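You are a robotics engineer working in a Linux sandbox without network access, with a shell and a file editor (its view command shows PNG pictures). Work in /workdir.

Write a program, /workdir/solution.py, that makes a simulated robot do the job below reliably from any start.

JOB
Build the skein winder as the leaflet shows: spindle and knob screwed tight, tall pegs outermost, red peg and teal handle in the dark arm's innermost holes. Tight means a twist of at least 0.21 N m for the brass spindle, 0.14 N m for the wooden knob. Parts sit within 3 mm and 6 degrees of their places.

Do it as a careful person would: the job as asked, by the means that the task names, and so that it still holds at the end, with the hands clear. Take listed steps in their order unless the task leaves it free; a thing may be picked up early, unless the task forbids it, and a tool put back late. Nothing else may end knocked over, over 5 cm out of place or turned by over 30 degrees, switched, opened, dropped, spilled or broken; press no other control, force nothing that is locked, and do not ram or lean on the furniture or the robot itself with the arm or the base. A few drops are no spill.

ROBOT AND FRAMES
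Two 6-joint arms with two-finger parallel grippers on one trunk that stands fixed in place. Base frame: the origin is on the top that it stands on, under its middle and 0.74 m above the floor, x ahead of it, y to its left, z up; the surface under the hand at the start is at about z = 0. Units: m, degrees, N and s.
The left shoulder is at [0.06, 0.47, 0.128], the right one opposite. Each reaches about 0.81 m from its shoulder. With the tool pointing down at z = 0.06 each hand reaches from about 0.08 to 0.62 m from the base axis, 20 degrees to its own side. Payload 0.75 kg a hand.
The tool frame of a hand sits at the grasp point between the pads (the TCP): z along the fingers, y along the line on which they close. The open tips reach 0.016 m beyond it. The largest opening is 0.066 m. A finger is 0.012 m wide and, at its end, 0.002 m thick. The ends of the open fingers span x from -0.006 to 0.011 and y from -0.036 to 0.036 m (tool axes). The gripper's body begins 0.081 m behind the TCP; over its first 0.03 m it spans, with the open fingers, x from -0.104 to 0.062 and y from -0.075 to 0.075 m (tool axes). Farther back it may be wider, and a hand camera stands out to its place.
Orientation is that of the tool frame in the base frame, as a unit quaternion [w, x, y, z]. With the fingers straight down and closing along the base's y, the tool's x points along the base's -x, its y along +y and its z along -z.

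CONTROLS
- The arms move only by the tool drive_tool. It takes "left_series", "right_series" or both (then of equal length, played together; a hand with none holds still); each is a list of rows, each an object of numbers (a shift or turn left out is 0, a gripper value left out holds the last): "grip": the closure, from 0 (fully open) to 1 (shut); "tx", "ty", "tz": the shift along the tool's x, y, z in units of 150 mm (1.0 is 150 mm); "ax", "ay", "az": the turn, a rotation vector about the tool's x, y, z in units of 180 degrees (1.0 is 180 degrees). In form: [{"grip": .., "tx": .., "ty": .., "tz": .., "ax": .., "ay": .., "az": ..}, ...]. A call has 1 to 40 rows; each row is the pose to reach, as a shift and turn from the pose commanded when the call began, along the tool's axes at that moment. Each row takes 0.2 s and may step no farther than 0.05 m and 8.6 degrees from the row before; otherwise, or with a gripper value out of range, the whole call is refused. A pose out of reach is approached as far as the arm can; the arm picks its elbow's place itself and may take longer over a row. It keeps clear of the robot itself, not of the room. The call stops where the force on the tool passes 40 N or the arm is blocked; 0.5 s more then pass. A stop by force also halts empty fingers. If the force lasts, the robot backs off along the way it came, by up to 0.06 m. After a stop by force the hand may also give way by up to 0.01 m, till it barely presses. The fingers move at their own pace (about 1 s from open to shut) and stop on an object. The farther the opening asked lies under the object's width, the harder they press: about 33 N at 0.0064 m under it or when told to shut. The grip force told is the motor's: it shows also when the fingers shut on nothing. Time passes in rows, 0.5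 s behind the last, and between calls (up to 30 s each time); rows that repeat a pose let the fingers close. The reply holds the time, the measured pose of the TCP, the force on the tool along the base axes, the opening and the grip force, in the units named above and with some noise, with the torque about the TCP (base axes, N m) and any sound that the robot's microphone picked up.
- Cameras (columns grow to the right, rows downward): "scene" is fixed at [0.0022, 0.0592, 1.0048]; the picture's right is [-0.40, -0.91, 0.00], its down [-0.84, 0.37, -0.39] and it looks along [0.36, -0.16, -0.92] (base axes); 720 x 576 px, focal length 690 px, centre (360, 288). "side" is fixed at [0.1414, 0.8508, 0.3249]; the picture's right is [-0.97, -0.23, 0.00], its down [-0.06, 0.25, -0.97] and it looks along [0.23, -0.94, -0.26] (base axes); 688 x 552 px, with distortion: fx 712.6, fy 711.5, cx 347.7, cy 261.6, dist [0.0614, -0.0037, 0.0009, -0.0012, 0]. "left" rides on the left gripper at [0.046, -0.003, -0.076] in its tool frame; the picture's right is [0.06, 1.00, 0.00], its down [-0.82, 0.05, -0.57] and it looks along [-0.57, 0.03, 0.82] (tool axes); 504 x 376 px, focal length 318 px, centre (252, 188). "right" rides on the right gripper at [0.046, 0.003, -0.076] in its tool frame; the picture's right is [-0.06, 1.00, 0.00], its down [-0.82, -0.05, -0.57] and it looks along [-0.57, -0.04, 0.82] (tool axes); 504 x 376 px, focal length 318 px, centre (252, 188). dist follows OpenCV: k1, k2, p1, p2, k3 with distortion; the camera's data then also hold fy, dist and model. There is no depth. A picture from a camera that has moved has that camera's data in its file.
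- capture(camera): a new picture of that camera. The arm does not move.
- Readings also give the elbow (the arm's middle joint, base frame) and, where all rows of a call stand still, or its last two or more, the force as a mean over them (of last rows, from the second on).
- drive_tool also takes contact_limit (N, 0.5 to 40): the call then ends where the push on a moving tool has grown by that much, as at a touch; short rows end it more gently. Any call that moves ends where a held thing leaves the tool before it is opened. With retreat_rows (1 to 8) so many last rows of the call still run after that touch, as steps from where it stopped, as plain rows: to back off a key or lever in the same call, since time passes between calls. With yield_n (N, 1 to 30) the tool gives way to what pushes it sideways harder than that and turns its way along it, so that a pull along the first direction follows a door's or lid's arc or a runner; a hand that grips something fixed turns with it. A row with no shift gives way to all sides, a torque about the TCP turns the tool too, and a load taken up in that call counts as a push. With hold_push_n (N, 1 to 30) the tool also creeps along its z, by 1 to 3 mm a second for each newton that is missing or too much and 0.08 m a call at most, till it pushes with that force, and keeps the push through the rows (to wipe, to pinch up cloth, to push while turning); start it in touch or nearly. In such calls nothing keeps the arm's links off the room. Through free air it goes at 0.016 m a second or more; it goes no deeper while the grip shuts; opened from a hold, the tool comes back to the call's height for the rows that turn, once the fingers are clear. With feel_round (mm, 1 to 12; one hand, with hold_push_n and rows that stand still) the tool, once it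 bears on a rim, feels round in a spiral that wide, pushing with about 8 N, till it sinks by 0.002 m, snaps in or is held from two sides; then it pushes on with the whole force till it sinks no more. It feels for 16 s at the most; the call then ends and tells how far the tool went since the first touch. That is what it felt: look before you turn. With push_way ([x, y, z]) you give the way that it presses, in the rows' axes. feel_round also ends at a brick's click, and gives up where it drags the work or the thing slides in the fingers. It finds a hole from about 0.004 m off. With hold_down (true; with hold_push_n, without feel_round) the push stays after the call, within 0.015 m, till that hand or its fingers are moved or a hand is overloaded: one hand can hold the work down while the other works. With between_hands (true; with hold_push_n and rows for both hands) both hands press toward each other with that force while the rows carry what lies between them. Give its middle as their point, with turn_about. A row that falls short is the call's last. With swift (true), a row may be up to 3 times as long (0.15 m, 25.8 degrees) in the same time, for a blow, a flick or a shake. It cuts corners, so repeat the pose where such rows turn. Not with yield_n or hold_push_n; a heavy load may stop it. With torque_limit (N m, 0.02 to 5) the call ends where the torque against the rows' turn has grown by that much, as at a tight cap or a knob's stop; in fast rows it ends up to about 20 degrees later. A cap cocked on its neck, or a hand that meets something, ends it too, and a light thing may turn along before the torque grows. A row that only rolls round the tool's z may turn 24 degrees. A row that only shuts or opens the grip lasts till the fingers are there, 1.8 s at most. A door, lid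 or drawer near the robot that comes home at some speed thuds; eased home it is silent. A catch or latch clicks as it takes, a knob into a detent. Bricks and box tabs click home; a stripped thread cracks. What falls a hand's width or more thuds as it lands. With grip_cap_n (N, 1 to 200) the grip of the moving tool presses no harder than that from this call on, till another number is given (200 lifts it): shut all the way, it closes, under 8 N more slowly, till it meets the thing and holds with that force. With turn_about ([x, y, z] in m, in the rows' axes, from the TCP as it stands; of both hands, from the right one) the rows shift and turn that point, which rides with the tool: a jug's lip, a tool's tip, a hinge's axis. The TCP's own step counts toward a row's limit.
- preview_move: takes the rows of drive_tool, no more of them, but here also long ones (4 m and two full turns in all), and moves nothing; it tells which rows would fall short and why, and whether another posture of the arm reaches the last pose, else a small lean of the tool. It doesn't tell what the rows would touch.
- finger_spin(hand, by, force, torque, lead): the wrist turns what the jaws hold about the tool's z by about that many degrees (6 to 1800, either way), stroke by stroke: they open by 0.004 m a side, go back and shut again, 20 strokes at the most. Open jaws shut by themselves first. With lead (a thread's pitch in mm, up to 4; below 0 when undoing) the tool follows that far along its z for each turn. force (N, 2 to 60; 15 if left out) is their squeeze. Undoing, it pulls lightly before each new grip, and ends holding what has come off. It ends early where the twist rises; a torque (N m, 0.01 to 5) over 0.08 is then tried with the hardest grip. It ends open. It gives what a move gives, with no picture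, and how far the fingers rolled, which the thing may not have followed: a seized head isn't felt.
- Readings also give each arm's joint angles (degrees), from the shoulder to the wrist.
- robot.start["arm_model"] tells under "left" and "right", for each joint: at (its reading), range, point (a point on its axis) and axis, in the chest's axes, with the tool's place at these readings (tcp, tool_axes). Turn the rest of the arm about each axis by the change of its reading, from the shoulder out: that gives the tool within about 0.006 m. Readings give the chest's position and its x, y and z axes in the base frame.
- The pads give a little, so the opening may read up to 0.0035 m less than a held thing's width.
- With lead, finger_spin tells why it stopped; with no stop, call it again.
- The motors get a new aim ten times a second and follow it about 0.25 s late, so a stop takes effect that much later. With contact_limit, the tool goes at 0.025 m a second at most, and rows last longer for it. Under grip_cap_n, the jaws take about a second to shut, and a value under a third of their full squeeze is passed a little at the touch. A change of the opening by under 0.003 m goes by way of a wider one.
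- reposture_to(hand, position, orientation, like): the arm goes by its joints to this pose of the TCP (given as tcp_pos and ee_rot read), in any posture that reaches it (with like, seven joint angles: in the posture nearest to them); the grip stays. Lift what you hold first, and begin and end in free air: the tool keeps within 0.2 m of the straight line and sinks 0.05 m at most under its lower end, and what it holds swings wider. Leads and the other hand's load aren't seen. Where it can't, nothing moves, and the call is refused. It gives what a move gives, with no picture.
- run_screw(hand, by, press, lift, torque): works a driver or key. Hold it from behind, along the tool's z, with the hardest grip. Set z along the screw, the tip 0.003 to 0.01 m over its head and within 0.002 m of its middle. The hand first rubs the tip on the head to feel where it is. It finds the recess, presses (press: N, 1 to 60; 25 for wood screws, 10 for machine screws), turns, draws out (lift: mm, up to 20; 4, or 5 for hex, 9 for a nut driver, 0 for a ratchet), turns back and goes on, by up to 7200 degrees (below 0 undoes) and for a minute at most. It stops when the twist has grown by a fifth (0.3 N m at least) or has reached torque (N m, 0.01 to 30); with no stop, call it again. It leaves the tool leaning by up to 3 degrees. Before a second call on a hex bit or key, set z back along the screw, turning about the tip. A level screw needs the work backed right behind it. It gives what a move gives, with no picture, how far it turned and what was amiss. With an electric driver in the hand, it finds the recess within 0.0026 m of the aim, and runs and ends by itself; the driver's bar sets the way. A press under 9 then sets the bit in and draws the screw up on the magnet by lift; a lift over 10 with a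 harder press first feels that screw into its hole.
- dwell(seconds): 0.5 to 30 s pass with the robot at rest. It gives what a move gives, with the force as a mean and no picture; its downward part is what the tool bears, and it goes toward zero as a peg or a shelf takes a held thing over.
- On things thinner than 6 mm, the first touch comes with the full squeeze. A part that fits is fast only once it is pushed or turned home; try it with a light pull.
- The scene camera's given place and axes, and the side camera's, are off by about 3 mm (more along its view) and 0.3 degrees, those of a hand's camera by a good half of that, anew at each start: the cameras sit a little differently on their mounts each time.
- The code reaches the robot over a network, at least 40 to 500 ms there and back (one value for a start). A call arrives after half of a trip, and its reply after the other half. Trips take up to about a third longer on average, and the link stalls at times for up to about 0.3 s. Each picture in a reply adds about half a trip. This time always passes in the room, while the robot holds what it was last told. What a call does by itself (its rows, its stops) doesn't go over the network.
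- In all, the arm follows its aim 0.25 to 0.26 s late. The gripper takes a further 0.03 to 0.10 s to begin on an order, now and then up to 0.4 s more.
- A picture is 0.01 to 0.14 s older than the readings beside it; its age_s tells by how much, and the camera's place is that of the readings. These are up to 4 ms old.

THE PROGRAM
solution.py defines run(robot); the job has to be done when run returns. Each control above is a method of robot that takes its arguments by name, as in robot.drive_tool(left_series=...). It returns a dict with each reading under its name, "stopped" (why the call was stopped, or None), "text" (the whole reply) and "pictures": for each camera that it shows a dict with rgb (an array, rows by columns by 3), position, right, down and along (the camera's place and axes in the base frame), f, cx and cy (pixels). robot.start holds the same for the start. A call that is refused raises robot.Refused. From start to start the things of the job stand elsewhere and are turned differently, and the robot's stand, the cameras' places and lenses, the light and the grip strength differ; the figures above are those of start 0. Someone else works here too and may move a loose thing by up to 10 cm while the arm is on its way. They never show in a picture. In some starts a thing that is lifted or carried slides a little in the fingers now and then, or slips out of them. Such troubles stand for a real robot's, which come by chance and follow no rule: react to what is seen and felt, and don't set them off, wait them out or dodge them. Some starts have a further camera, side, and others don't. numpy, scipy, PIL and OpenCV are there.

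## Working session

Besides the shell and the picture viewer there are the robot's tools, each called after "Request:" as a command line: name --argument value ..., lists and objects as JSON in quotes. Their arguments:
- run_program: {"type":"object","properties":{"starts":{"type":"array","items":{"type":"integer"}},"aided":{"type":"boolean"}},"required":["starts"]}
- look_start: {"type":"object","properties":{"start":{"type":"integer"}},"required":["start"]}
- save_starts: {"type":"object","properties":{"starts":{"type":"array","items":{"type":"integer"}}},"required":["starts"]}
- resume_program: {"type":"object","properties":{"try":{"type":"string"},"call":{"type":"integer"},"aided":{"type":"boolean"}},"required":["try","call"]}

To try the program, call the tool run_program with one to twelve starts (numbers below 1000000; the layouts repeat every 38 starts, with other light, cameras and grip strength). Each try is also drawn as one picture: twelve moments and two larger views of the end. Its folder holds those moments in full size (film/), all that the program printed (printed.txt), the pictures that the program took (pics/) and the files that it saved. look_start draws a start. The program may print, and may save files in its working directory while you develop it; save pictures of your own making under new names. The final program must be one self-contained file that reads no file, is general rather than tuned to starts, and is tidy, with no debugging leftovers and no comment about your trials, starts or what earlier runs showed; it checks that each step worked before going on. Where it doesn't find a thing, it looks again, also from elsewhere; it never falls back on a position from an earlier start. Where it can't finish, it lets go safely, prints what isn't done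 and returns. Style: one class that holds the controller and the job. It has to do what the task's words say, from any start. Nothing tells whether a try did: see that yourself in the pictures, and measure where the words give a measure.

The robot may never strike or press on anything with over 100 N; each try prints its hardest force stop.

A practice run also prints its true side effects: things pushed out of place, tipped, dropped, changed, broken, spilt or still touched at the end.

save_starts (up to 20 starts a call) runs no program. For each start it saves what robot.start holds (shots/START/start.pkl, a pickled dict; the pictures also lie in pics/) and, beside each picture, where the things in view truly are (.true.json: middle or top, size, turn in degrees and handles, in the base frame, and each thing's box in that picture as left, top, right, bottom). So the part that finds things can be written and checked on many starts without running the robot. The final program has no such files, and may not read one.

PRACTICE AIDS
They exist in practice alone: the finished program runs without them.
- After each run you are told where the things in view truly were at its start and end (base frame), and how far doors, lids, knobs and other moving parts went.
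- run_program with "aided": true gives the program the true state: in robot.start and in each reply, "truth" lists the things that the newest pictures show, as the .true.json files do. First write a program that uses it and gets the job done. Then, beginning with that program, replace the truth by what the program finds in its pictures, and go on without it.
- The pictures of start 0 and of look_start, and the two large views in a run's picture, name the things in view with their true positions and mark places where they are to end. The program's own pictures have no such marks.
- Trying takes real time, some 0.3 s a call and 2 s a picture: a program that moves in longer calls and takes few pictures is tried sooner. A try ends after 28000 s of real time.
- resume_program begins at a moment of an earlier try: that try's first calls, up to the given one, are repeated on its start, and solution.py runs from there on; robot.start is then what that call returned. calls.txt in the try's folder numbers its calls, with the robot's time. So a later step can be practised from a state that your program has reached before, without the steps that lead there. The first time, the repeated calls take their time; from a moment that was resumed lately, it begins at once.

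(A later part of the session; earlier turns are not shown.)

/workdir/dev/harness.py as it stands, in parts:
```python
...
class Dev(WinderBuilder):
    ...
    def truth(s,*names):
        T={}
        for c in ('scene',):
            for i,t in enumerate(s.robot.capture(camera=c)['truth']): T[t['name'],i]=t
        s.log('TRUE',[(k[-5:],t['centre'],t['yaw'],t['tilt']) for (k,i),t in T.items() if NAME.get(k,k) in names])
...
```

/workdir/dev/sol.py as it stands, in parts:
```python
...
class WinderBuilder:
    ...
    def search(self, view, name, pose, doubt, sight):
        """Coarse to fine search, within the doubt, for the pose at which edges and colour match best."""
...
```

Request:
run_program --starts '[0,4,8,30]' --aided true

```text
start 0: the program ran to its end; ended at 2010 s after 1130 calls; force stops 0; side effects: none; picture: runs/031_start0/film.png
truly, at the start (base frame, m): winder foot middle [0.393, 0.073, 0.01], turned 178.0 degrees; cross foot middle [0.226, -0.002, 0.01], turned -79.0 degrees; nylon washer middle [0.28, -0.223, 0.028], turned -90.0 degrees; nylon washer middle [0.28, -0.293, 0.028], turned -90.0 degrees; pale arm middle [0.347, 0.219, 0.008], turned -173.0 degrees; dark arm middle [0.36, 0.337, 0.008], turned -177.0 degrees; tall peg middle [0.493, -0.203, 0.057], turned -90.0 degrees; tall peg middle [0.493, -0.258, 0.057], turned -90.0 degrees; tall peg middle [0.493, -0.313, 0.057], turned -90.0 degrees; tall peg middle [0.433, -0.258, 0.057], turned -90.0 degrees; red peg middle [0.475, -0.127, 0.024], turned -28.0 degrees; teal handle middle [0.213, -0.294, 0.034], turned 7.0 degrees; brass spindle middle [0.174, -0.169, 0.034], turned 167.0 degrees; wooden knob middle [0.335, 0.005, 0.01], turned 71.0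 degrees; peg board middle [0.381, -0.258, 0.013], turned -90.0 degrees; skein winder leaflet middle [0.635, 0.009, 0.133], turned -89.0 degrees
truly, at the end (base frame, m): winder foot middle [0.167, -0.029, 0.01], turned 95.0 degrees; cross foot middle [0.166, -0.029, 0.01], turned 5.0 degrees; nylon washer middle [0.167, -0.028, 0.043], turned -34.0 degrees; nylon washer middle [0.166, -0.029, 0.062], turned -85.0 degrees; pale arm middle [0.166, -0.029, 0.053], turned 108.0 degrees; dark arm middle [0.166, -0.029, 0.053], turned 19.0 degrees; tall peg middle [0.124, 0.099, 0.099], turned 171.0 degrees; tall peg middle [0.039, -0.072, 0.099], turned 100.0 degrees; tall peg middle [0.286, 0.019, 0.103], turned 19.0 degrees; tall peg middle [0.215, -0.159, 0.102], turned -132.0 degrees; red peg middle [0.115, -0.046, 0.074], turned 80.0 degrees; teal handle middle [0.218, -0.011, 0.083], turned 78.0 degrees; brass spindle middle [0.167, -0.029, 0.038], turned 141.0 degrees; wooden knob middle [0.167, -0.029, 0.075], turned 54.0 degrees; roof frame middle [0.298, 0.477, 0.025], turned -90.0 degrees; yellow bird middle [0.388, 0.503, 0.04], turned -90.0 degrees

start 4: the program ran to its end; ended at 1760 s after 1176 calls; force stops 0; side effects: none; picture: runs/031_start4/film.png
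truly, at the start (base frame, m): winder foot middle [0.356, 0.017, 0.01], turned 179.0 degrees; cross foot middle [0.373, 0.125, 0.01], turned -21.0 degrees; nylon washer middle [0.227, -0.241, 0.028], turned -95.0 degrees; nylon washer middle [0.221, -0.311, 0.028], turned -95.0 degrees; pale arm middle [0.331, 0.236, 0.008], turned -4.0 degrees; dark arm middle [0.433, 0.331, 0.008], turned 2.0 degrees; tall peg middle [0.441, -0.238, 0.057], turned -95.0 degrees; tall peg middle [0.436, -0.293, 0.057], turned -95.0 degrees; tall peg middle [0.432, -0.348, 0.057], turned -95.0 degrees; tall peg middle [0.377, -0.288, 0.057], turned -95.0 degrees; red peg middle [0.459, -0.055, 0.024], turned 87.0 degrees; teal handle middle [0.22, -0.125, 0.034], turned 71.0 degrees; brass spindle middle [0.229, 0.117, 0.034], turned -81.0 degrees; wooden knob middle [0.441, -0.142, 0.01], turned 117.0 degrees; peg board middle [0.324, -0.284, 0.013], turned -95.0 degrees; skein winder leaflet middle [0.639, -0.033, 0.133], turned -93.0 degrees
truly, at the end (base frame, m): winder foot middle [0.197, -0.026, 0.01], turned 49.0 degrees; cross foot middle [0.197, -0.026, 0.01], turned 139.0 degrees; nylon washer middle [0.197, -0.026, 0.043], turned -50.0 degrees; nylon washer middle [0.197, -0.025, 0.063], turned -24.0 degrees; pale arm middle [0.197, -0.026, 0.053], turned -131.0 degrees; dark arm middle [0.197, -0.026, 0.053], turned -41.0 degrees; tall peg middle [0.285, 0.077, 0.1], turned 122.0 degrees; tall peg middle [0.308, -0.181, 0.018], turned -13.0 degrees; tall peg middle [0.094, 0.065, 0.094], turned 91.0 degrees; tall peg middle [0.108, -0.128, 0.099], turned 124.0 degrees; red peg middle [0.238, -0.061, 0.077], turned 77.0 degrees; teal handle middle [0.155, 0.012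, 0.082], turned 119.0 degrees; brass spindle middle [0.197, -0.026, 0.038], turned -108.0 degrees; wooden knob middle [0.197, -0.026, 0.075], turned 90.0 degrees; peg board middle [0.324, -0.285, 0.013], turned -94.0 degrees; roof frame middle [0.298, 0.477, 0.025], turned -90.0 degrees

start 8: the program ran to its end; ended at 1562 s after 1072 calls; force stops 0; side effects: winder peg is still touched; picture: runs/031_start8/film.png
truly, at the start (base frame, m): winder foot middle [0.382, -0.071, 0.01], turned -147.0 degrees; cross foot middle [0.198, 0.031, 0.01], turned 80.0 degrees; nylon washer middle [0.273, -0.213, 0.028], turned -94.0 degrees; nylon washer middle [0.268, -0.282, 0.028], turned -94.0 degrees; pale arm middle [0.343, 0.191, 0.008], turned 5.0 degrees; dark arm middle [0.352, 0.317, 0.008], turned -164.0 degrees; tall peg middle [0.487, -0.206, 0.057], turned -94.0 degrees; tall peg middle [0.483, -0.261, 0.057], turned -94.0 degrees; tall peg middle [0.48, -0.316, 0.057], turned -94.0 degrees; tall peg middle [0.423, -0.257, 0.057], turned -94.0 degrees; red peg middle [0.338, 0.1, 0.024], turned -141.0 degrees; teal handle middle [0.117, -0.363, 0.034], turned -146.0 degrees; brass spindle middle [0.364, 0.039, 0.034], turned 167.0 degrees; wooden knob middle [0.189, -0.258, 0.01], turned 100.0 degrees; peg board middle [0.371, -0.254, 0.013], turned -94.0 degrees; enamel mug middle [0.668, -0.503, 0.04], turned -130.0 degrees
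truly, at the end (base frame, m): winder foot middle [0.253, -0.029, 0.01], turned -101.0 degrees; cross foot middle [0.254, -0.029, 0.01], turned 169.0 degrees; nylon washer middle [0.254, -0.029, 0.043], turned -57.0 degrees; nylon washer middle [0.253, -0.029, 0.062], turned -61.0 degrees; pale arm middle [0.253, -0.029, 0.053], turned -82.0 degrees; dark arm middle [0.253, -0.029, 0.053], turned -172.0 degrees; tall peg middle [0.486, -0.207, 0.057], turned -94.0 degrees; tall peg middle [0.483, -0.261, 0.057], turned -93.0 degrees; tall peg middle [0.48, -0.316, 0.057], turned -93.0 degrees; tall peg middle [0.258, -0.441, 0.262], turned -105.0 degrees; red peg middle [0.338, 0.1, 0.024], turned -141.0 degrees; teal handle middle [0.117, -0.363, 0.034], turned -146.0 degrees; brass spindle middle [0.253, -0.029, 0.038], turned 142.0 degrees; wooden knob middle [0.253, -0.029, 0.075], turned 145.0 degrees; roof frame middle [0.298, 0.477, 0.025], turned -90.0 degrees; yellow finial middle [0.388, 0.435, 0.028], turned 90.0 degrees

start 30: the program ran to its end; ended at 1649 s after 1137 calls; force stops 0; side effects: winder peg does not stay where it was left; winder handle does not stay where it was left; picture: runs/031_start30/film.png
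truly, at the start (base frame, m): winder foot middle [0.216, -0.106, 0.01], turned -123.0 degrees; cross foot middle [0.318, 0.112, 0.01], turned 0.0 degrees; nylon washer middle [0.149, -0.291, 0.028], turned -95.0 degrees; nylon washer middle [0.143, -0.361, 0.028], turned -95.0 degrees; pale arm middle [0.338, 0.167, 0.008], turned 0.0 degrees; dark arm middle [0.298, 0.281, 0.008], turned 170.0 degrees; tall peg middle [0.363, -0.29, 0.057], turned -95.0 degrees; tall peg middle [0.358, -0.345, 0.057], turned -95.0 degrees; tall peg middle [0.353, -0.4, 0.057], turned -95.0 degrees; tall peg middle [0.298, -0.34, 0.057], turned -95.0 degrees; red peg middle [0.45, -0.378, 0.024], turned -179.0 degrees; teal handle middle [0.391, -0.146, 0.034], turned -143.0 degrees; brass spindle middle [0.398, 0.029, 0.034], turned -90.0 degrees; wooden knob middle [0.338, -0.072, 0.01], turned -46.0 degrees; yellow bird middle [0.338, 0.453, 0.04], turned -90.0 degrees; slotted arch middle [0.393, 0.427, 0.035], turned -90.0 degrees
truly, at the end (base frame, m): winder foot middle [0.165, -0.051, 0.01], turned 178.0 degrees; cross foot middle [0.165, -0.051, 0.01], turned 89.0 degrees; nylon washer middle [0.165, -0.052, 0.044], turned -46.0 degrees; nylon washer middle [0.165, -0.051, 0.063], turned -44.0 degrees; pale arm middle [0.165, -0.051, 0.053], turned -154.0 degrees; dark arm middle [0.165, -0.051, 0.053], turned -64.0 degrees; tall peg middle [0.288, 0.005, 0.097], turned -152.0 degrees; tall peg middle [0.109, 0.072, 0.102], turned 81.0 degrees; tall peg middle [0.227, -0.175, 0.099], turned 113.0 degrees; tall peg middle [0.113, -0.151, 0.018], turned 112.0 degrees; red peg middle [0.142, -0.002, 0.075], turned 147.0 degrees; teal handle middle [0.19, -0.101,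 0.083], turned -152.0 degrees; brass spindle middle [0.165, -0.051, 0.038], turned -15.0 degrees; wooden knob middle [0.165, -0.051, 0.075], turned -162.0 degrees; yellow bird middle [0.338, 0.453, 0.04], turned -90.0 degrees; roof frame middle [0.248, 0.427, 0.025], turned -90.0 degrees
```

```bash
cd /workdir/dev; ./sm 031_start0 | cut -c1-1100; ./sm 031_start4 560| cut -c1-1500
```

```text
== /workdir/runs/031_start0/

29 PART foot l 0 z18 g16 c0.7  | 51 H -1.4 1.1 z7.0 r0 -0 0 P-2 | 61 S -0.1 -1.1 z-0.6 r-0 0 0 P7 | 66 released -0.3 -1.1 z0.0 r0 0 0 P-7 | 66 DONE foot t=174 | 
66 PART cross foot l 0 z19 g16 c2.2  | 88 H -0.2 0.6 z27.0 r-0 -0 -0 P-0 | 108 S 0.5 -0.1 z0.6 r1 0 -0 P11 | 111 L -0.1 -0.3 z1.2 r0 1 -0 P1 | 115 released -0.6 -0.2 z-0.8 r-0 -1 0 P-7 | 115 DONE cross foot t=242 | 
118 PART spindle r 0 z40 g16 c0.2  | 138 H -0.6 2.3 z24.9 r1 -0 0 P-1 | 152 S 0.1 1.2 z5.3 r-1 -0 -0 P10 | 155 L 0.0 0.0 z5.0 r-1 -0 0 P0 | 168 R z5.3 P-3 | 186 R z4.2 P1 | 206 R z2.9 P-2 | 226 R z1.8 P-0 | 241 R z0.5 P1 | 252 R z-0.4 P2 | 266 tight 0.17/1.9 0.13/2.1 0.20/2.7 0.20/2.2 0.24/2.2 0.16/1.7 0.18/2.4 0.28/3.0 0.35/3.4 0.34/3.1  | 273 released -0.1 -0.0 z-1.3 r-0 -0 0 P-7 | 273 DONE spindle t=528 | 
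273 PART first washer r 0 z15 g16 c1.1  | 292 H 3.2 0.8 z39.9 r-0 -1 -0 P1 | 317 S 1.0 -0.5 z22.4 r-1 1 -0 P8 | 322 L -0.0 -0.3 z17.7 r-1 2 -0 P-0 | 322 H -0.0 -0.3 z17.7 r-1 2 -0 P-0 | 327 S 0.8 -0.1 z4.6 r-1 2 -0 P12 | 329 L 0.0 -0.3 z4.2 r-1 2 -0 P1 | 333 released -0.4 -0.2 z0.2 r1 -2 0 P-7 | 333 DONE first washer t=618 | 
333 PART pale arm l 0 z18 g16 c-0.4  | 353 H 2.1 1.7 z36.8 r0 -0 -0 P0 | 372 S 1.1 -0.5 z-0.0 r0 1 0 P7 | 377 L 0.7 0.0 z-0.6 r-0 -0 0 P3 | 381 released 0.2 0.1 z-0.1 r0 -0 0 P-7 | 381 DONE pale arm t=692 | 
381 PART dark arm l 0 z19 g16 c1.9  | 402 H -0.5 1.7 z27.4 r-0 -0 -0 P-1 | 420 S 0.3 0.4 z11.4 r-2 0 -0 P5 | 422 L -0.1 1.2 z11.1 r-2 -1 -1 P1 | 422 H -0.1 1.2 z11.1 r-2 -1 -1 P1 | 433 S 0.9 0.2 z-0.9 r-2 -1 1 P8 | 435 L -5.0 2.7 z0.3 r-0 -0 -8 P3 | 435 H -5.0 2.7 z0.3 r-0 -0 -8 P3 | 442 S 0.9 0.0 z0.5 r1 -1 -1 P7 | 445 L -4.3 3.0 z-0.1 r-0 -1 -5 P2 | 445 H -4.3 3.0 z-0.1 r-0 -1 -5 P2 | 453 S -2.0 -0.0 z-0.6 r-1 -2 1 P8 | 456 L -0.6 0.1 z0.6 r-0 -0 1 P-0 | 460 released 0.4 0.0 z-0.3 r0 0 0 P-7 | 460 DONE dark arm t=797 | 
460 PART second washer r 0 z15 g16 c1.1  | 479 H 0.3 0.2 z21.9 r0 -0 -0 P0 | 504 S 0.8 1.2 z3.8 r-0 1 -0 P7 | 507 L 0.6 1.4 z3.8 r-0 1 0 P1 | 507 H 0.6 1.4 z3.8 r-0 1 0 P1 | 514 S 0.4 0.1 z3.1 r-0 1 -0 P9 | 517 L -0.2 0.1 z3.1 r0 1 0 P2 | 517 H -0.2 0.1 z3.1 r0 1 0 P2 | 519 S 0.7 -0.0 z3.2 r0 0 0 P11 | 521 L -0.0 0.2 z3.1 r1 0 0 P2 | 521 H -0.0 0.2 z3.1 r1 0 0 P2 | 524 S 0.8 0.0 z3.4 r1 -0 -0 P10 | 526 L -0.1 0.3 z3.3 r1 -0 -0 P3 | 526 H -0.1 0.3 z3.3 r1 -0 -0 P3 | 530 S -0.1 -0.5 z3.7 r1 0 -0 P12 | 532 L -0.1 -0.1 z3.2 r1 -0 -1 P2 | 537 released -0.2 0.6 z0.4 r-0 -1 -0 P-7 | 537 DONE second washer t=908 | 
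542 PART knob l 0 z18 g16 c0.1  | 557 H 0.3 -1.5 z20.4 r-1 -0 -0 P0 | 565 S -0.7 1.4 z7.9 r1 0 0 P8 | 567 L -0.1 0.4 z8.0 r-3 -2 -0 P0 | 585 R z7.2 P-1 | 606 R z5.9 P-0 | 625 R z4.8 P2 | 640 R z4.1 P-0 | 659 R z3.3 P-4 | 678 R z2.4 P1 | 695 R z1.4 P1 | 707 R z1.0 P-6 | 725 tight 0.23/1.6 0.21/1.4 0.21/1.7 0.25/1.9 0.28/2.1 0.24/1.8 0.30/2.1 0.12/1.1 0.46/3.3 0.27/2.2  | 733 released -0.1 0.1 z0.7 r-0 -0 0 P-6 | 733 DONE knob t=1256 | 
733 PART tall peg 1 r 0 z100 g16 c0.4  | 752 H -0.5 1.4 z21.2 r-0 0 -0 P-1 | 769 S 0.4 0.1 z-6.2 r-1 1 -0 P0 | 770 L -0.3 -0.1 z0.3 r-4 1 -0 P0 | 776 released -0.5 -0.2 z2.4 r0 -1 -0 P-8 | 776 DONE tall peg 1 t=1326 | 
776 PART tall peg 2 r -36 z59 g16 c2.1  | 793 H -0.7 0.8 z16.5 r0 0 -0 P0 | 808 S -0.0 0.4 z-5.6 r0 -1 -0 P2 | 809 SETBACK the winder is not where it was  | 
813 PART tall peg 2 r held c1.0  | 818 H -0.8 -0.8 z20.6 r-0 -1 -0 P0 | 831 S -1.1 -0.1 z-6.8 r0 -2 -0 P4 | 835 L 0.9 -2.2 z-7.4 r-0 -2 -0 P3 | 841 released 0.6 -1.3 z1.2 r-1 -1 -0 P-6 | 841 DONE tall peg 2 t=1435 | 
841 PART tall peg 3 r 0 z100 g16 c0.6  | 861 H -0.1 1.1 z20.7 r-0 -0 0 P-1 | 883 S -0.9 -0.4 z-6.9 r-2 1 0 P1 | 884 L -1.3 -2.0 z0.9 r-4 4 1 P1 | 888 released -0.2 -0.2 z2.3 r-1 4 0 P-8 | 888 DONE tall peg 3 t=1505 | 
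888 PART tall peg 4 r 12 z61 g16 c0.5  | 906 H -2.8 -1.8 z19.8 r0 0 -0 P1 | 921 S -0.4 -0.9 z-7.3 r0 1 -0 P1 | 922 L -3.5 -0.5 z3.6 r-7 -2 0 P1 | 929 released -0.0 0.0 z0.5 r-5 0 0 P-2 | 929 DONE tall peg 4 t=1569 | 
932 PART red peg r 0 z49 g16 c0.5  | 949 H 0.3 -0.5 z19.7 r-0 -0 0 P-0 | 975 S -0.4 1.5 z-2.9 r-1 -0 -0 P6 | 978 L -0.4 -0.1 z-0.1 r-2 3 2 P2 | 982 released 0.2 -0.1 z-1.3 r1 -1 -0 P-7 | 982 DONE red peg t=1648 | 
984 PART handle r -12 z57 g16 c1.1  | 1004 H 0.5 -0.9 z20.2 r1 -0 0 P1 | 1013 S 0.4 -1.2 z-3.9 r1 0 -0 P7 | 1017 L -0.6 -1.0 z0.8 r-3 2 -0 P2 | 1022 released -1.0 0.3 z0.1 r1 2 0 P-7 | 1022 DONE handle t=1717 | 
1030 PART tall peg 4 l 0 z61 g16 c0.3  | 1033 SETBACK the tall peg 4 is not where it was  | 
1035 PART tall peg 4 l -48 z61 g16 c3.5  | 1038 SETBACK the tall peg 4 is not where it was  | 
1042 PART tall peg 4 l -48 z61 g16 c3.5  | 1045 SETBACK the tall peg 4 is not where it was  | 
1049 PART tall peg 4 l -96 z51 g16 c4.0 REST | 1052 SETBACK the tall peg 4 is not where it was  | 
1055 PART tall peg 4 l -96 z51 g16 c2.6 REST | 1071 H -8.6 0.1 z-2.0 r0 -0 0 P-0 | 1076 S 2.3 0.4 z1.5 r0 -1 0 P6 | 1081 released 0.1 0.3 z2.7 r0 0 -0 P-8 | 
1081 PART tall peg 4 l -60 z59 g16 c3.6  | 1103 H 1.3 0.8 z19.7 r0 -0 -0 P-1 | 1113 S -0.5 0.3 z-5.6 r-0 -1 -0 P0 | 1114 L -0.3 0.4 z0.0 r-1 2 -0 P0 | 1120 released 0.5 -0.1 z2.8 r-2 -1 -0 P-7 | 1120 DONE tall peg 4 t=1967 | 
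== /workdir/runs/031_start4/
561 H 0.2 -0.6 z22.6 r0 0 0 P-5 | 601 S 1.3 0.8 z4.3 r-0 1 -0 P10 | 605 L 0.8 1.1 z3.8 r-1 1 0 P2 | 605 H 0.8 1.1 z3.8 r-1 1 0 P2 | 613 S 0.5 0.1 z3.3 r-1 0 0 P10 | 615 L -0.1 0.0 z3.3 r-0 1 0 P3 | 615 H -0.1 0.0 z3.3 r-0 1 0 P3 | 616 S 0.2 -0.2 z3.4 r-1 1 0 P8 | 618 L 0.1 0.4 z3.2 r-1 1 0 P2 | 618 H 0.1 0.4 z3.2 r-1 1 0 P2 | 620 S 0.5 0.3 z3.5 r-1 0 0 P8 | 623 L 0.3 0.5 z3.2 r-1 0 0 P-0 | 623 H 0.3 0.5 z3.2 r-1 0 0 P-0 | 632 S -0.0 0.1 z3.4 r-1 0 0 P10 | 634 L -0.1 0.2 z3.1 r-1 1 -0 P3 | 638 released -0.3 0.1 z-0.3 r0 -0 -0 P-7 | 638 DONE second washer t=906 | 
641 PART knob r 0 z18 g16 c0.5  | 661 H 3.4 10.3 z19.4 r0 0 -0 P-1 | 684 S -0.1 0.4 z7.8 r-4 -0 0 P8 | 686 L 0.4 -0.3 z7.8 r-4 0 0 P3 | 701 R z7.7 P-4 | 723 R z7.0 P0 | 739 R z6.1 P5 | 755 R z5.3 P-1 | 771 R z4.3 P-5 | 788 R z3.5 P0 | 807 R z2.6 P-1 | 821 R z1.9 P3 | 831 tight 0.24/3.4 0.29/3.6 0.33/3.8  | 839 released -0.1 -0.2 z0.6 r0 0 0 P-7 | 839 DONE knob t=1200 | 
839 PART tall peg 1 r 0 z100 g16 c0.4  | 857 H 1.4 1.4 z20.3 r0 0 -0 P1 | 873 S 0.6 -0.3 z-8.0 r-1 2 -0 P0 | 874 L -0.4 0.0 z0.6 r0 5 -1 P0 | 879 released 0.6 -0.2 z3.4 r1 -0 -0 P-8 | 879 DONE tall peg 1 t=1260 | 
879 PART tall peg 2 r 24 z60 g16 c1.3  | 903 H -0.6 -2.0 z21.2 r-0 0 0 P0 | 917 S -0.1 -0.2 z-5.3 r1 1 0 P0 | 918 L 0.1 -0.3 z-0.4 r-1 2 1 P0 | 923 released 0.0 -0.2 z1.9 r-2 0 0 P-6 | 923 DONE tall peg 2 t=1321 | 
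923 PART tall peg 3 r 0 z100 g16 c0.5  | 941 H 1.3 1.7 z21.4 r0 0 -0 P-6 | 973 S 1.1 0.8 z-5.6 r-1 0 0 P0 | 974 L 0.1 -0.3 z0.6 r-2 -2 -0 P0 | 978 released -0.1 0.0 z2.0 r1 -1 0 P-7 | 978 DONE tall peg 3 t=1385 | 
978 PART tall peg 4 r 12 z61 g16 c0.7  | 995 H 0.8 0.2 z16.5 r0 1 0 P-7 | 1029 S 0.2 -1.1 z-8.4 r0 1 -0 P1 | 1030 L -0.8 -0.2 z0.2 r4 -0 0 P1 | 1037 released -0.0 -0.0 z2.4 r-5 6 -0 P-0 | 1037 DONE tall peg 4 t=1457 | 
1041 PART red peg r 12 z49 g16 c0.8  | 1058 H -1.4 1.2 z19.5 r-0 0 0 P-0 | 1083 S -0.0 5.1 z-4.2 r-1 -0 0 P7 | 1085 L 1.0 0.1 z-0.4 r-1 -4 -5 P3 | 1089 released -0.1 0.1 z-0.8 r-0 -0 -0 P-7 | 1089 DONE red peg t=1523 | 
1091 PART handle r 0 z57 g16 c2.0  | 1107 H -0.9 -0.5 z18.3 r0 0 0 P-0 | 1116 S 1.6 1.4 z-3.2 r0 0 -0 P8 | 1119 L -0.4 -0.4 z0.8 r2 1 1 P1 | 1123 released -0.5 0.1 z-2.9 r1 3 -0 P-7 | 1123 DONE handle t=1575 | 
1134 PART tall peg 3 r 0 z61 g16 c0.3  | 1137 SETBACK the tall peg 3 is not where it was  | 
1140 PART tall peg 3 r -48 z61 g16 c4.4  | 1143 SETBACK the tall peg 3 is not where it was  | 
1147 PART tall peg 3 r -48 z61 g16 c4.5  | 1150 SETBACK the tall peg 3 is not where it was  | 
1159 PART tall peg 3 r -48 z61 g16 c4.5  | 1162 SETBACK the tall peg 3 is not where it was  | 
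1166 PART tall peg 3 r -96 z51 g16 c4.6 REST | 1169 SETBACK the tall peg 3 is not where it was  | 
1173 PART tall peg 3 r -96 z51 g16 c4.7 REST | 1176 SETBACK the tall peg 3 is not where it was  | 
1176 EXC Setback('the tall peg 3 is not where it was') confirm:1250 < grip:1270 < take:1607 < set_aside:1616 | 
```

View /workdir/runs/031_start0/film.png

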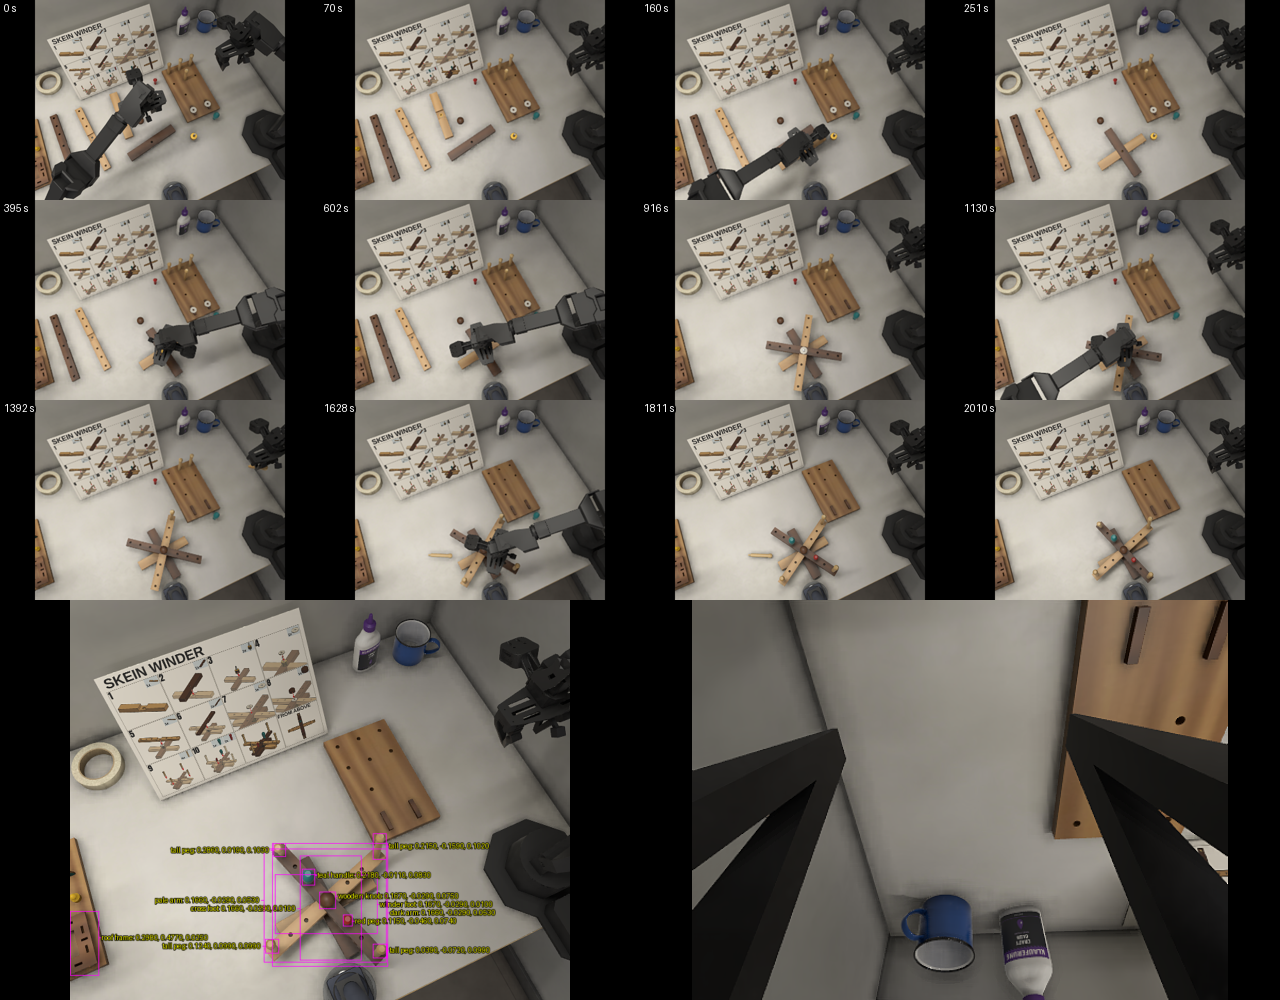

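```bash
cd /workdir/runs; for s in 0 4 30; do echo == $s; grep MSG 031_start$s/log.txt; python3 - <<EOF
import re
for l in open('031_start$s/truth.log'):
    n=int(l.split()[0])
    if n>725 and n<1135:
        o=[]
        for k in ('pale arm','dark arm','tall peg'):
            m=re.search(k+r':\[(.*?)\]',l)
            if m: o.append(k[0]+' '+' '.join(x.replace(' ','').replace('.0','') for x in re.findall(r'\((.*?)\)',m[1]) if k!='tall peg' or not re.match(r'\d+, -\d+, 57,',x)))
        if o and '$s'=='0' and n>880 and n<990: print(n,' | '.join(o))
EOF
done; cd ../dev; ./sm 031_start30 700 | cut -c1-700;  ./sm 031_start8 700 | cut -c1-1400
```

```text
== 0
881 p 166,-29,53,141,2 | d 166,-29,53,51,4 | t 60,55,99,107,2 80,-133,100,-69,1 270,-115,100,-36,2
882 p 166,-29,53,140,1 | d 166,-29,53,51,2 | t 62,57,99,112,1 80,-133,94,-69,1 269,-116,99,-29,1
883 p 166,-29,53,140,2 | d 166,-29,53,50,4 | t 61,56,100,112,2 80,-133,91,-69,1 269,-117,100,-29,2
884 p 166,-29,53,140,3 | t 61,56,99,112,3 80,-133,91,-69,1 269,-117,100,-29,3
885 d 166,-29,53,51,4 | t 60,56,99,112,3 80,-133,91,-69,1 268,-117,100,-29,3
886 p 166,-29,53,142,0 | d 166,-29,53,52,1 | t 58,59,100,111,7 80,-138,98,-75,5 276,-113,101,-61,6
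887 p 166,-29,53,132,0 | d 166,-29,53,41,1 | t 76,72,100,93,1 61,-122,99,-87,7 258,-131,100,-152,3
888 p 166,-29,53,131,1 | d 166,-29,53,40,1 | t 77,73,100,98,1 68,-115,97,-98,6 253,-129,99,-141,4
889 p 166,-29,53,135,0 | d 166,-29,53,46,1 | t 70,66,100,-3,0 72,-126,98,-33,1 262,-124,99,94,0
900 t 70,66,100,-3,0 72,-126,98,-33,1 492,-314,89,-89,0 262,-124,99,94,0
902 t 70,66,100,-3,0 72,-126,98,-33,1 269,57,150,-35,2 262,-124,99,94,0
903 t 70,66,100,-3,0 72,-126,98,-33,1 267,56,142,-34,2 262,-124,99,94,0
905 t 70,66,100,-3,0 72,-126,98,-33,1 261,64,121,-29,1 262,-124,99,94,0
906 t 70,66,100,-3,0 72,-126,98,-33,1 261,64,120,-29,1 262,-124,99,94,0
907 t 70,66,100,-3,0 72,-126,98,-33,1 260,67,121,-29,2 262,-124,99,94,0
908 t 70,66,100,-3,0 72,-126,98,-33,1 259,69,121,-29,2 262,-124,99,94,0
909 t 70,66,100,-3,0 72,-126,98,-33,1 260,67,120,-29,2 262,-124,99,94,0
910 t 70,66,100,-3,0 72,-126,98,-33,1 260,66,120,-29,2 262,-124,99,94,0
911 t 70,66,100,-3,0 72,-126,98,-33,1 260,67,118,-29,2 262,-124,99,94,0
912 t 70,66,100,-3,0 72,-126,98,-33,1 261,68,117,-29,2 262,-124,99,94,0
913 t 70,66,100,-3,0 72,-126,98,-33,1 260,67,116,-29,2 262,-124,99,94,0
914 t 70,66,100,-3,0 72,-126,98,-33,1 260,66,113,-29,1 262,-124,99,94,0
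915 t 70,66,100,-3,0 72,-126,98,-33,1 260,67,112,-29,1 262,-124,99,94,0
916 d 166,-29,53,46,0 | t 70,66,99,-3,0 72,-126,100,-33,0 260,66,109,-29,1 262,-123,99,94,0
917 d 166,-29,53,45,2 | t 70,66,99,-3,0 73,-124,105,-33,2 260,66,105,-29,1 262,-123,100,94,0
918 t 70,66,99,-3,0 73,-124,106,-33,2 260,66,104,-29,1 262,-124,100,94,0
919 p 166,-29,53,136,0 | d 166,-29,53,46,0 | t 70,66,99,-2,0 72,-125,99,-33,0 261,67,101,-29,1 262,-124,99,94,0
920 p 166,-29,53,135,0 | d 166,-29,53,46,1 | t 70,66,99,-2,0 72,-125,102,-33,1 261,67,97,-29,1 262,-123,100,94,0
921 p 166,-29,53,136,1 | d 166,-29,53,46,3 | t 70,66,99,-2,1 74,-123,108,-33,3 261,67,93,-29,1 263,-123,99,94,1
922 t 70,66,100,-2,1 74,-123,108,-33,3 261,67,93,-29,1 263,-123,99,94,1
923 t 71,66,100,-2,1 74,-123,108,-33,3 261,67,92,-29,1 263,-123,99,94,1
924 p 166,-29,53,136,2 | d 166,-29,53,46,4 | t 71,67,100,-2,2 74,-123,109,-33,4 261,67,91,-29,1 264,-122,99,94,2
926 t 71,67,100,-2,2 74,-123,109,-33,4 261,67,92,-29,1 264,-122,99,94,2
927 p 166,-29,53,142,1 | d 166,-29,53,52,0 | t 63,54,101,-36,4 80,-137,102,-86,5 248,79,100,-60,2 272,-106,100,155,7
928 p 166,-29,53,144,1 | d 166,-29,53,54,0 | t 56,51,100,-43,1 89,-137,100,-144,3 245,80,100,-47,1 276,-109,100,-129,0
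929 p 166,-29,53,147,0 | d 166,-29,54,58,2 | t 56,42,100,-45,6 94,-141,103,-122,3 237,84,98,-26,2 273,-101,100,-122,8
930 p 166,-29,53,136,2 | d 166,-29,53,46,2 | t 69,63,102,14,2 70,-129,97,-165,5 229,109,25,-22,91 256,-122,98,-142,8
931 p 167,-29,53,133,1 | d 166,-28,53,43,1 | t 74,69,100,-12,1 62,-123,97,161,7 230,137,8,-26,89 253,-123,101,-150,9
932 p 166,-29,53,133,2 | d 166,-29,53,43,2 | t 77,66,99,-39,6 64,-123,95,173,5 230,137,8,-26,89 261,-130,101,-141,5
933 p 166,-29,53,127,0 | d 166,-29,53,37,2 | t 86,78,100,-14,1 59,-108,97,116,2 230,137,8,-26,89 246,-133,100,-16,5
934 p 166,-29,53,126,0 | d 166,-29,53,36,2 | t 90,78,99,-49,5 55,-109,94,95,2 230,137,8,-26,89 244,-134,101,-27,6
935 d 166,-29,53,36,0 | t 88,81,100,-57,0 56,-107,99,97,0 230,137,8,-26,89 245,-138,99,-41,0
970 d 166,-29,53,36,2 | t 88,81,100,-56,0 55,-108,95,97,2 230,137,8,-26,89 245,-138,99,-41,0
971 p 166,-29,53,126,1 | d 166,-29,53,36,3 | t 87,81,100,-56,1 55,-109,93,97,3 230,137,8,-26,89 245,-139,99,-41,1
972 p 166,-29,53,126,0 | d 166,-29,53,36,2 | t 87,81,100,-56,0 56,-108,96,97,2 230,137,8,-26,89 245,-138,99,-41,0
973 d 166,-29,53,35,2 | t 88,81,100,-57,0 55,-108,94,97,2 230,137,8,-26,89 244,-139,99,-41,0
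974 p 166,-29,53,125,1 | d 166,-29,53,35,3 | t 88,81,100,-57,1 54,-108,93,97,3 230,137,8,-26,89 244,-139,99,-41,1
975 p 166,-29,53,125,3 | d 166,-29,53,34,4 | t 88,81,99,-57,3 52,-106,90,96,4 230,137,8,-26,89 241,-141,100,-42,3
976 p 166,-29,53,124,4 | d 166,-29,53,33,4 | t 88,82,100,-58,4 51,-105,90,95,4 230,137,8,-26,89 239,-142,100,-42,4
979 d 166,-29,53,34,4 | t 88,82,100,-58,4 51,-105,91,95,4 230,137,8,-26,89 239,-142,100,-42,4
980 p 166,-29,53,121,0 | d 166,-29,53,32,2 | t 99,89,100,-41,6 46,-101,96,55,8 230,137,8,-26,89 239,-141,100,-81,5
981 d 166,-29,53,31,2 | t 97,87,100,-42,0 49,-100,94,41,2 230,137,8,-26,89 236,-145,99,-82,0
== 4
== 30
== /workdir/runs/031_start30/
711 H 0.6 -0.0 z20.4 r0 -0 -1 P-1 | 728 S -0.1 -1.2 z-7.7 r-1 1 -0 P2 | 729 L -0.4 0.5 z1.8 r-1 6 -1 P2 | 734 released 0.5 0.4 z3.1 r1 -1 0 P-9 | 734 DONE tall peg 1 t=1141 | 
734 PART tall peg 2 r 12 z61 g16 c1.0  | 754 H -0.4 -1.7 z21.7 r0 0 0 P-4 | 785 S 1.0 -5.7 z-1.2 r0 -0 0 P6 | 788 L 0.6 -3.8 z12.3 r-4 6 -0 P3 | 796 H -0.9 -2.0 z18.9 r-1 -5 0 P-7 | 834 S 2.0 -0.7 z-7.7 r0 -5 1 P1 | 835 SETBACK the tall peg 2 has slipped in the fingers  | 
848 PART tall peg 2 r held c0.0  | 853 H -0.3 -1.4 z19.1 r-0 0 0 P-4 | 883 S 0.7 -0.1 z-7.0 r1 0 0 P1 | 884 L 0.1 0.1 z0.6 r-2 1 -0 P1 | 890 released -0.1 -0.0 z2.6 r-0 3 0 P-6 | 890 DONE tall peg 2 t=1332 | 
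890 PART tall peg 3 r 0 z61 g16 c1.3  | 908 H 0.5 -2.5 z12.9 r-1 -1 0 P-8 | 921 S 0.9 -0.1 z-5.2 r-1 -1 0 P1 | 922 L -0.1 0.1 z-0.3 r-2 1 0 P1 | 928 released -0.4 0.1 z1.2 r-0 0 -0 P-0 | 928 DONE tall peg 3 t=1387 | 
928 PART tall peg 4 r 0 z61 g16 c0.2  | 945 H 2.1 -0.2 z19.7 r-0 -0 0 P-0 | 966 S 4.1 0.7 z-0.5 r-0 1 -0 P7 | 970 L 3.0 1.4 z10.2 r-4 2 -1 P2 | 975 H 1.4 0.0 z20.0 r0 -0 -0 P-6 | 994 S -0.2 -0.4 z-5.9 r-0 1 0 P-1 | 995 L 0.1 -0.1 z-1.6 r-2 1 0 P-1 | 999 released 0.2 0.1 z2.8 r-0 -1 -0 P-8 | 999 DONE tall peg 4 t=1475 | 
1002 PART red peg r 0 z49 g16 c0.3  | 1018 H 6.5 -1.5 z31.9 r-2 -23 0 P-7 | 1065 S 3.1 -1.8 z1.9 r-1 -21 -0 P9 | 1067 L 1.7 -0.0 z6.4 r1 -26 2 P3 | 1072 H 1.7 -0.2 z20.7 r1 1 -0 P-0 | 1083 S 1.4 -0.9 z-4.0 r1 2 -1 P10 | 1086 L 0.8 1.0 z0.2 r3 -1 1 P2 | 1091 released -0.4 0.0 z0.6 r2 1 0 P-7 | 1091 DONE red peg t=1583 | 
1094 PART handle r 0 z57 g16 c0.4  | 1113 H 0.3 0.3 z20.0 r0 -0 -0 P-1 | 1127 S 0.7 -0.1 z-3.3 r-1 0 -0 P8 | 1130 L -0.3 -1.0 z0.8 r-5 -0 -2 P1 | 1134 released -0.1 -0.3 z-2.5 r-1 -0 0 P-8 | 1134 DONE handle t=1640 | 
== /workdir/runs/031_start8/
739 S 1.6 2.4 z4.1 r-0 0 -0 P8 | 741 L -0.1 1.6 z4.3 r-0 -0 0 P3 | 741 H -0.1 1.6 z4.3 r-0 -0 0 P3 | 749 S 0.3 0.3 z1.8 r-0 -0 0 P7 | 753 L 0.0 0.4 z1.9 r0 -0 0 P1 | 757 released 0.4 -0.1 z1.0 r-0 0 -0 P-7 | 757 DONE second washer t=1065 | 
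760 PART knob r 0 z18 g16 c0.4  | 775 H 0.8 0.7 z18.2 r-0 -0 -0 P-0 | 792 S -0.7 -0.1 z6.7 r-0 1 -0 P5 | 794 L 0.2 0.1 z7.0 r-0 1 0 P-0 | 807 R z6.9 P-4 | 823 R z6.3 P1 | 838 R z5.1 P1 | 853 R z4.2 P2 | 869 R z3.4 P-0 | 882 R z2.0 P0 | 899 R z1.6 P0 | 911 R z1.3 P-4 | 929 tight 0.17/1.8 0.16/1.8 0.09/1.8 0.14/1.6 0.10/1.7 0.19/2.5 0.24/2.5 0.33/2.8 0.46/3.9  | 936 released -0.3 0.3 z-2.7 r-0 0 0 P-8 | 936 DONE knob t=1362 | 
936 PART tall peg 1 r 0 z100 g16 c0.4  | 953 H 0.1 0.2 z17.8 r0 -0 0 P-2 | 975 S 0.1 -0.6 z-7.6 r-0 1 -0 P-1 | 976 SETBACK the tall peg 1 has slipped in the fingers  | 
980 PART tall peg 1 r held c0.0  | 985 H 0.3 0.6 z20.6 r0 -0 0 P0 | 1003 S -0.9 -0.3 z-5.0 r-1 1 0 P0 | 1004 SETBACK the tall peg 1 has slipped in the fingers  | 
1008 PART tall peg 1 r held c0.3 REST | 1013 H -0.8 4.2 z9.6 r0 -0 0 P-2 | 1027 S 2.1 0.4 z-0.9 r0 0 0 P9 | 1033 released 1.2 -0.5 z0.0 r0 0 0 P-1 | 
1033 PART tall peg 1 r 0 z61 g16 c0.3  | 1054 H -1.5 0.4 z19.8 r0 0 -0 P0 | 1065 S -1.0 -0.4 z-6.4 r-0 1 0 P-0 | 1066 SETBACK the tall peg 1 has slipped in the fingers  | 1070 SETBACK the tall peg 1 cannot be picked up  | 1071 SETBACK the tall peg 1 cannot be picked up  | 1072 SETBACK the tall peg 1 cannot be picked up  | 
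1072 EXC Setback('the tall peg 1 cannot be picked up') take:1604 < set_aside:1616 < recover:1688 < persist:1695 | 
```

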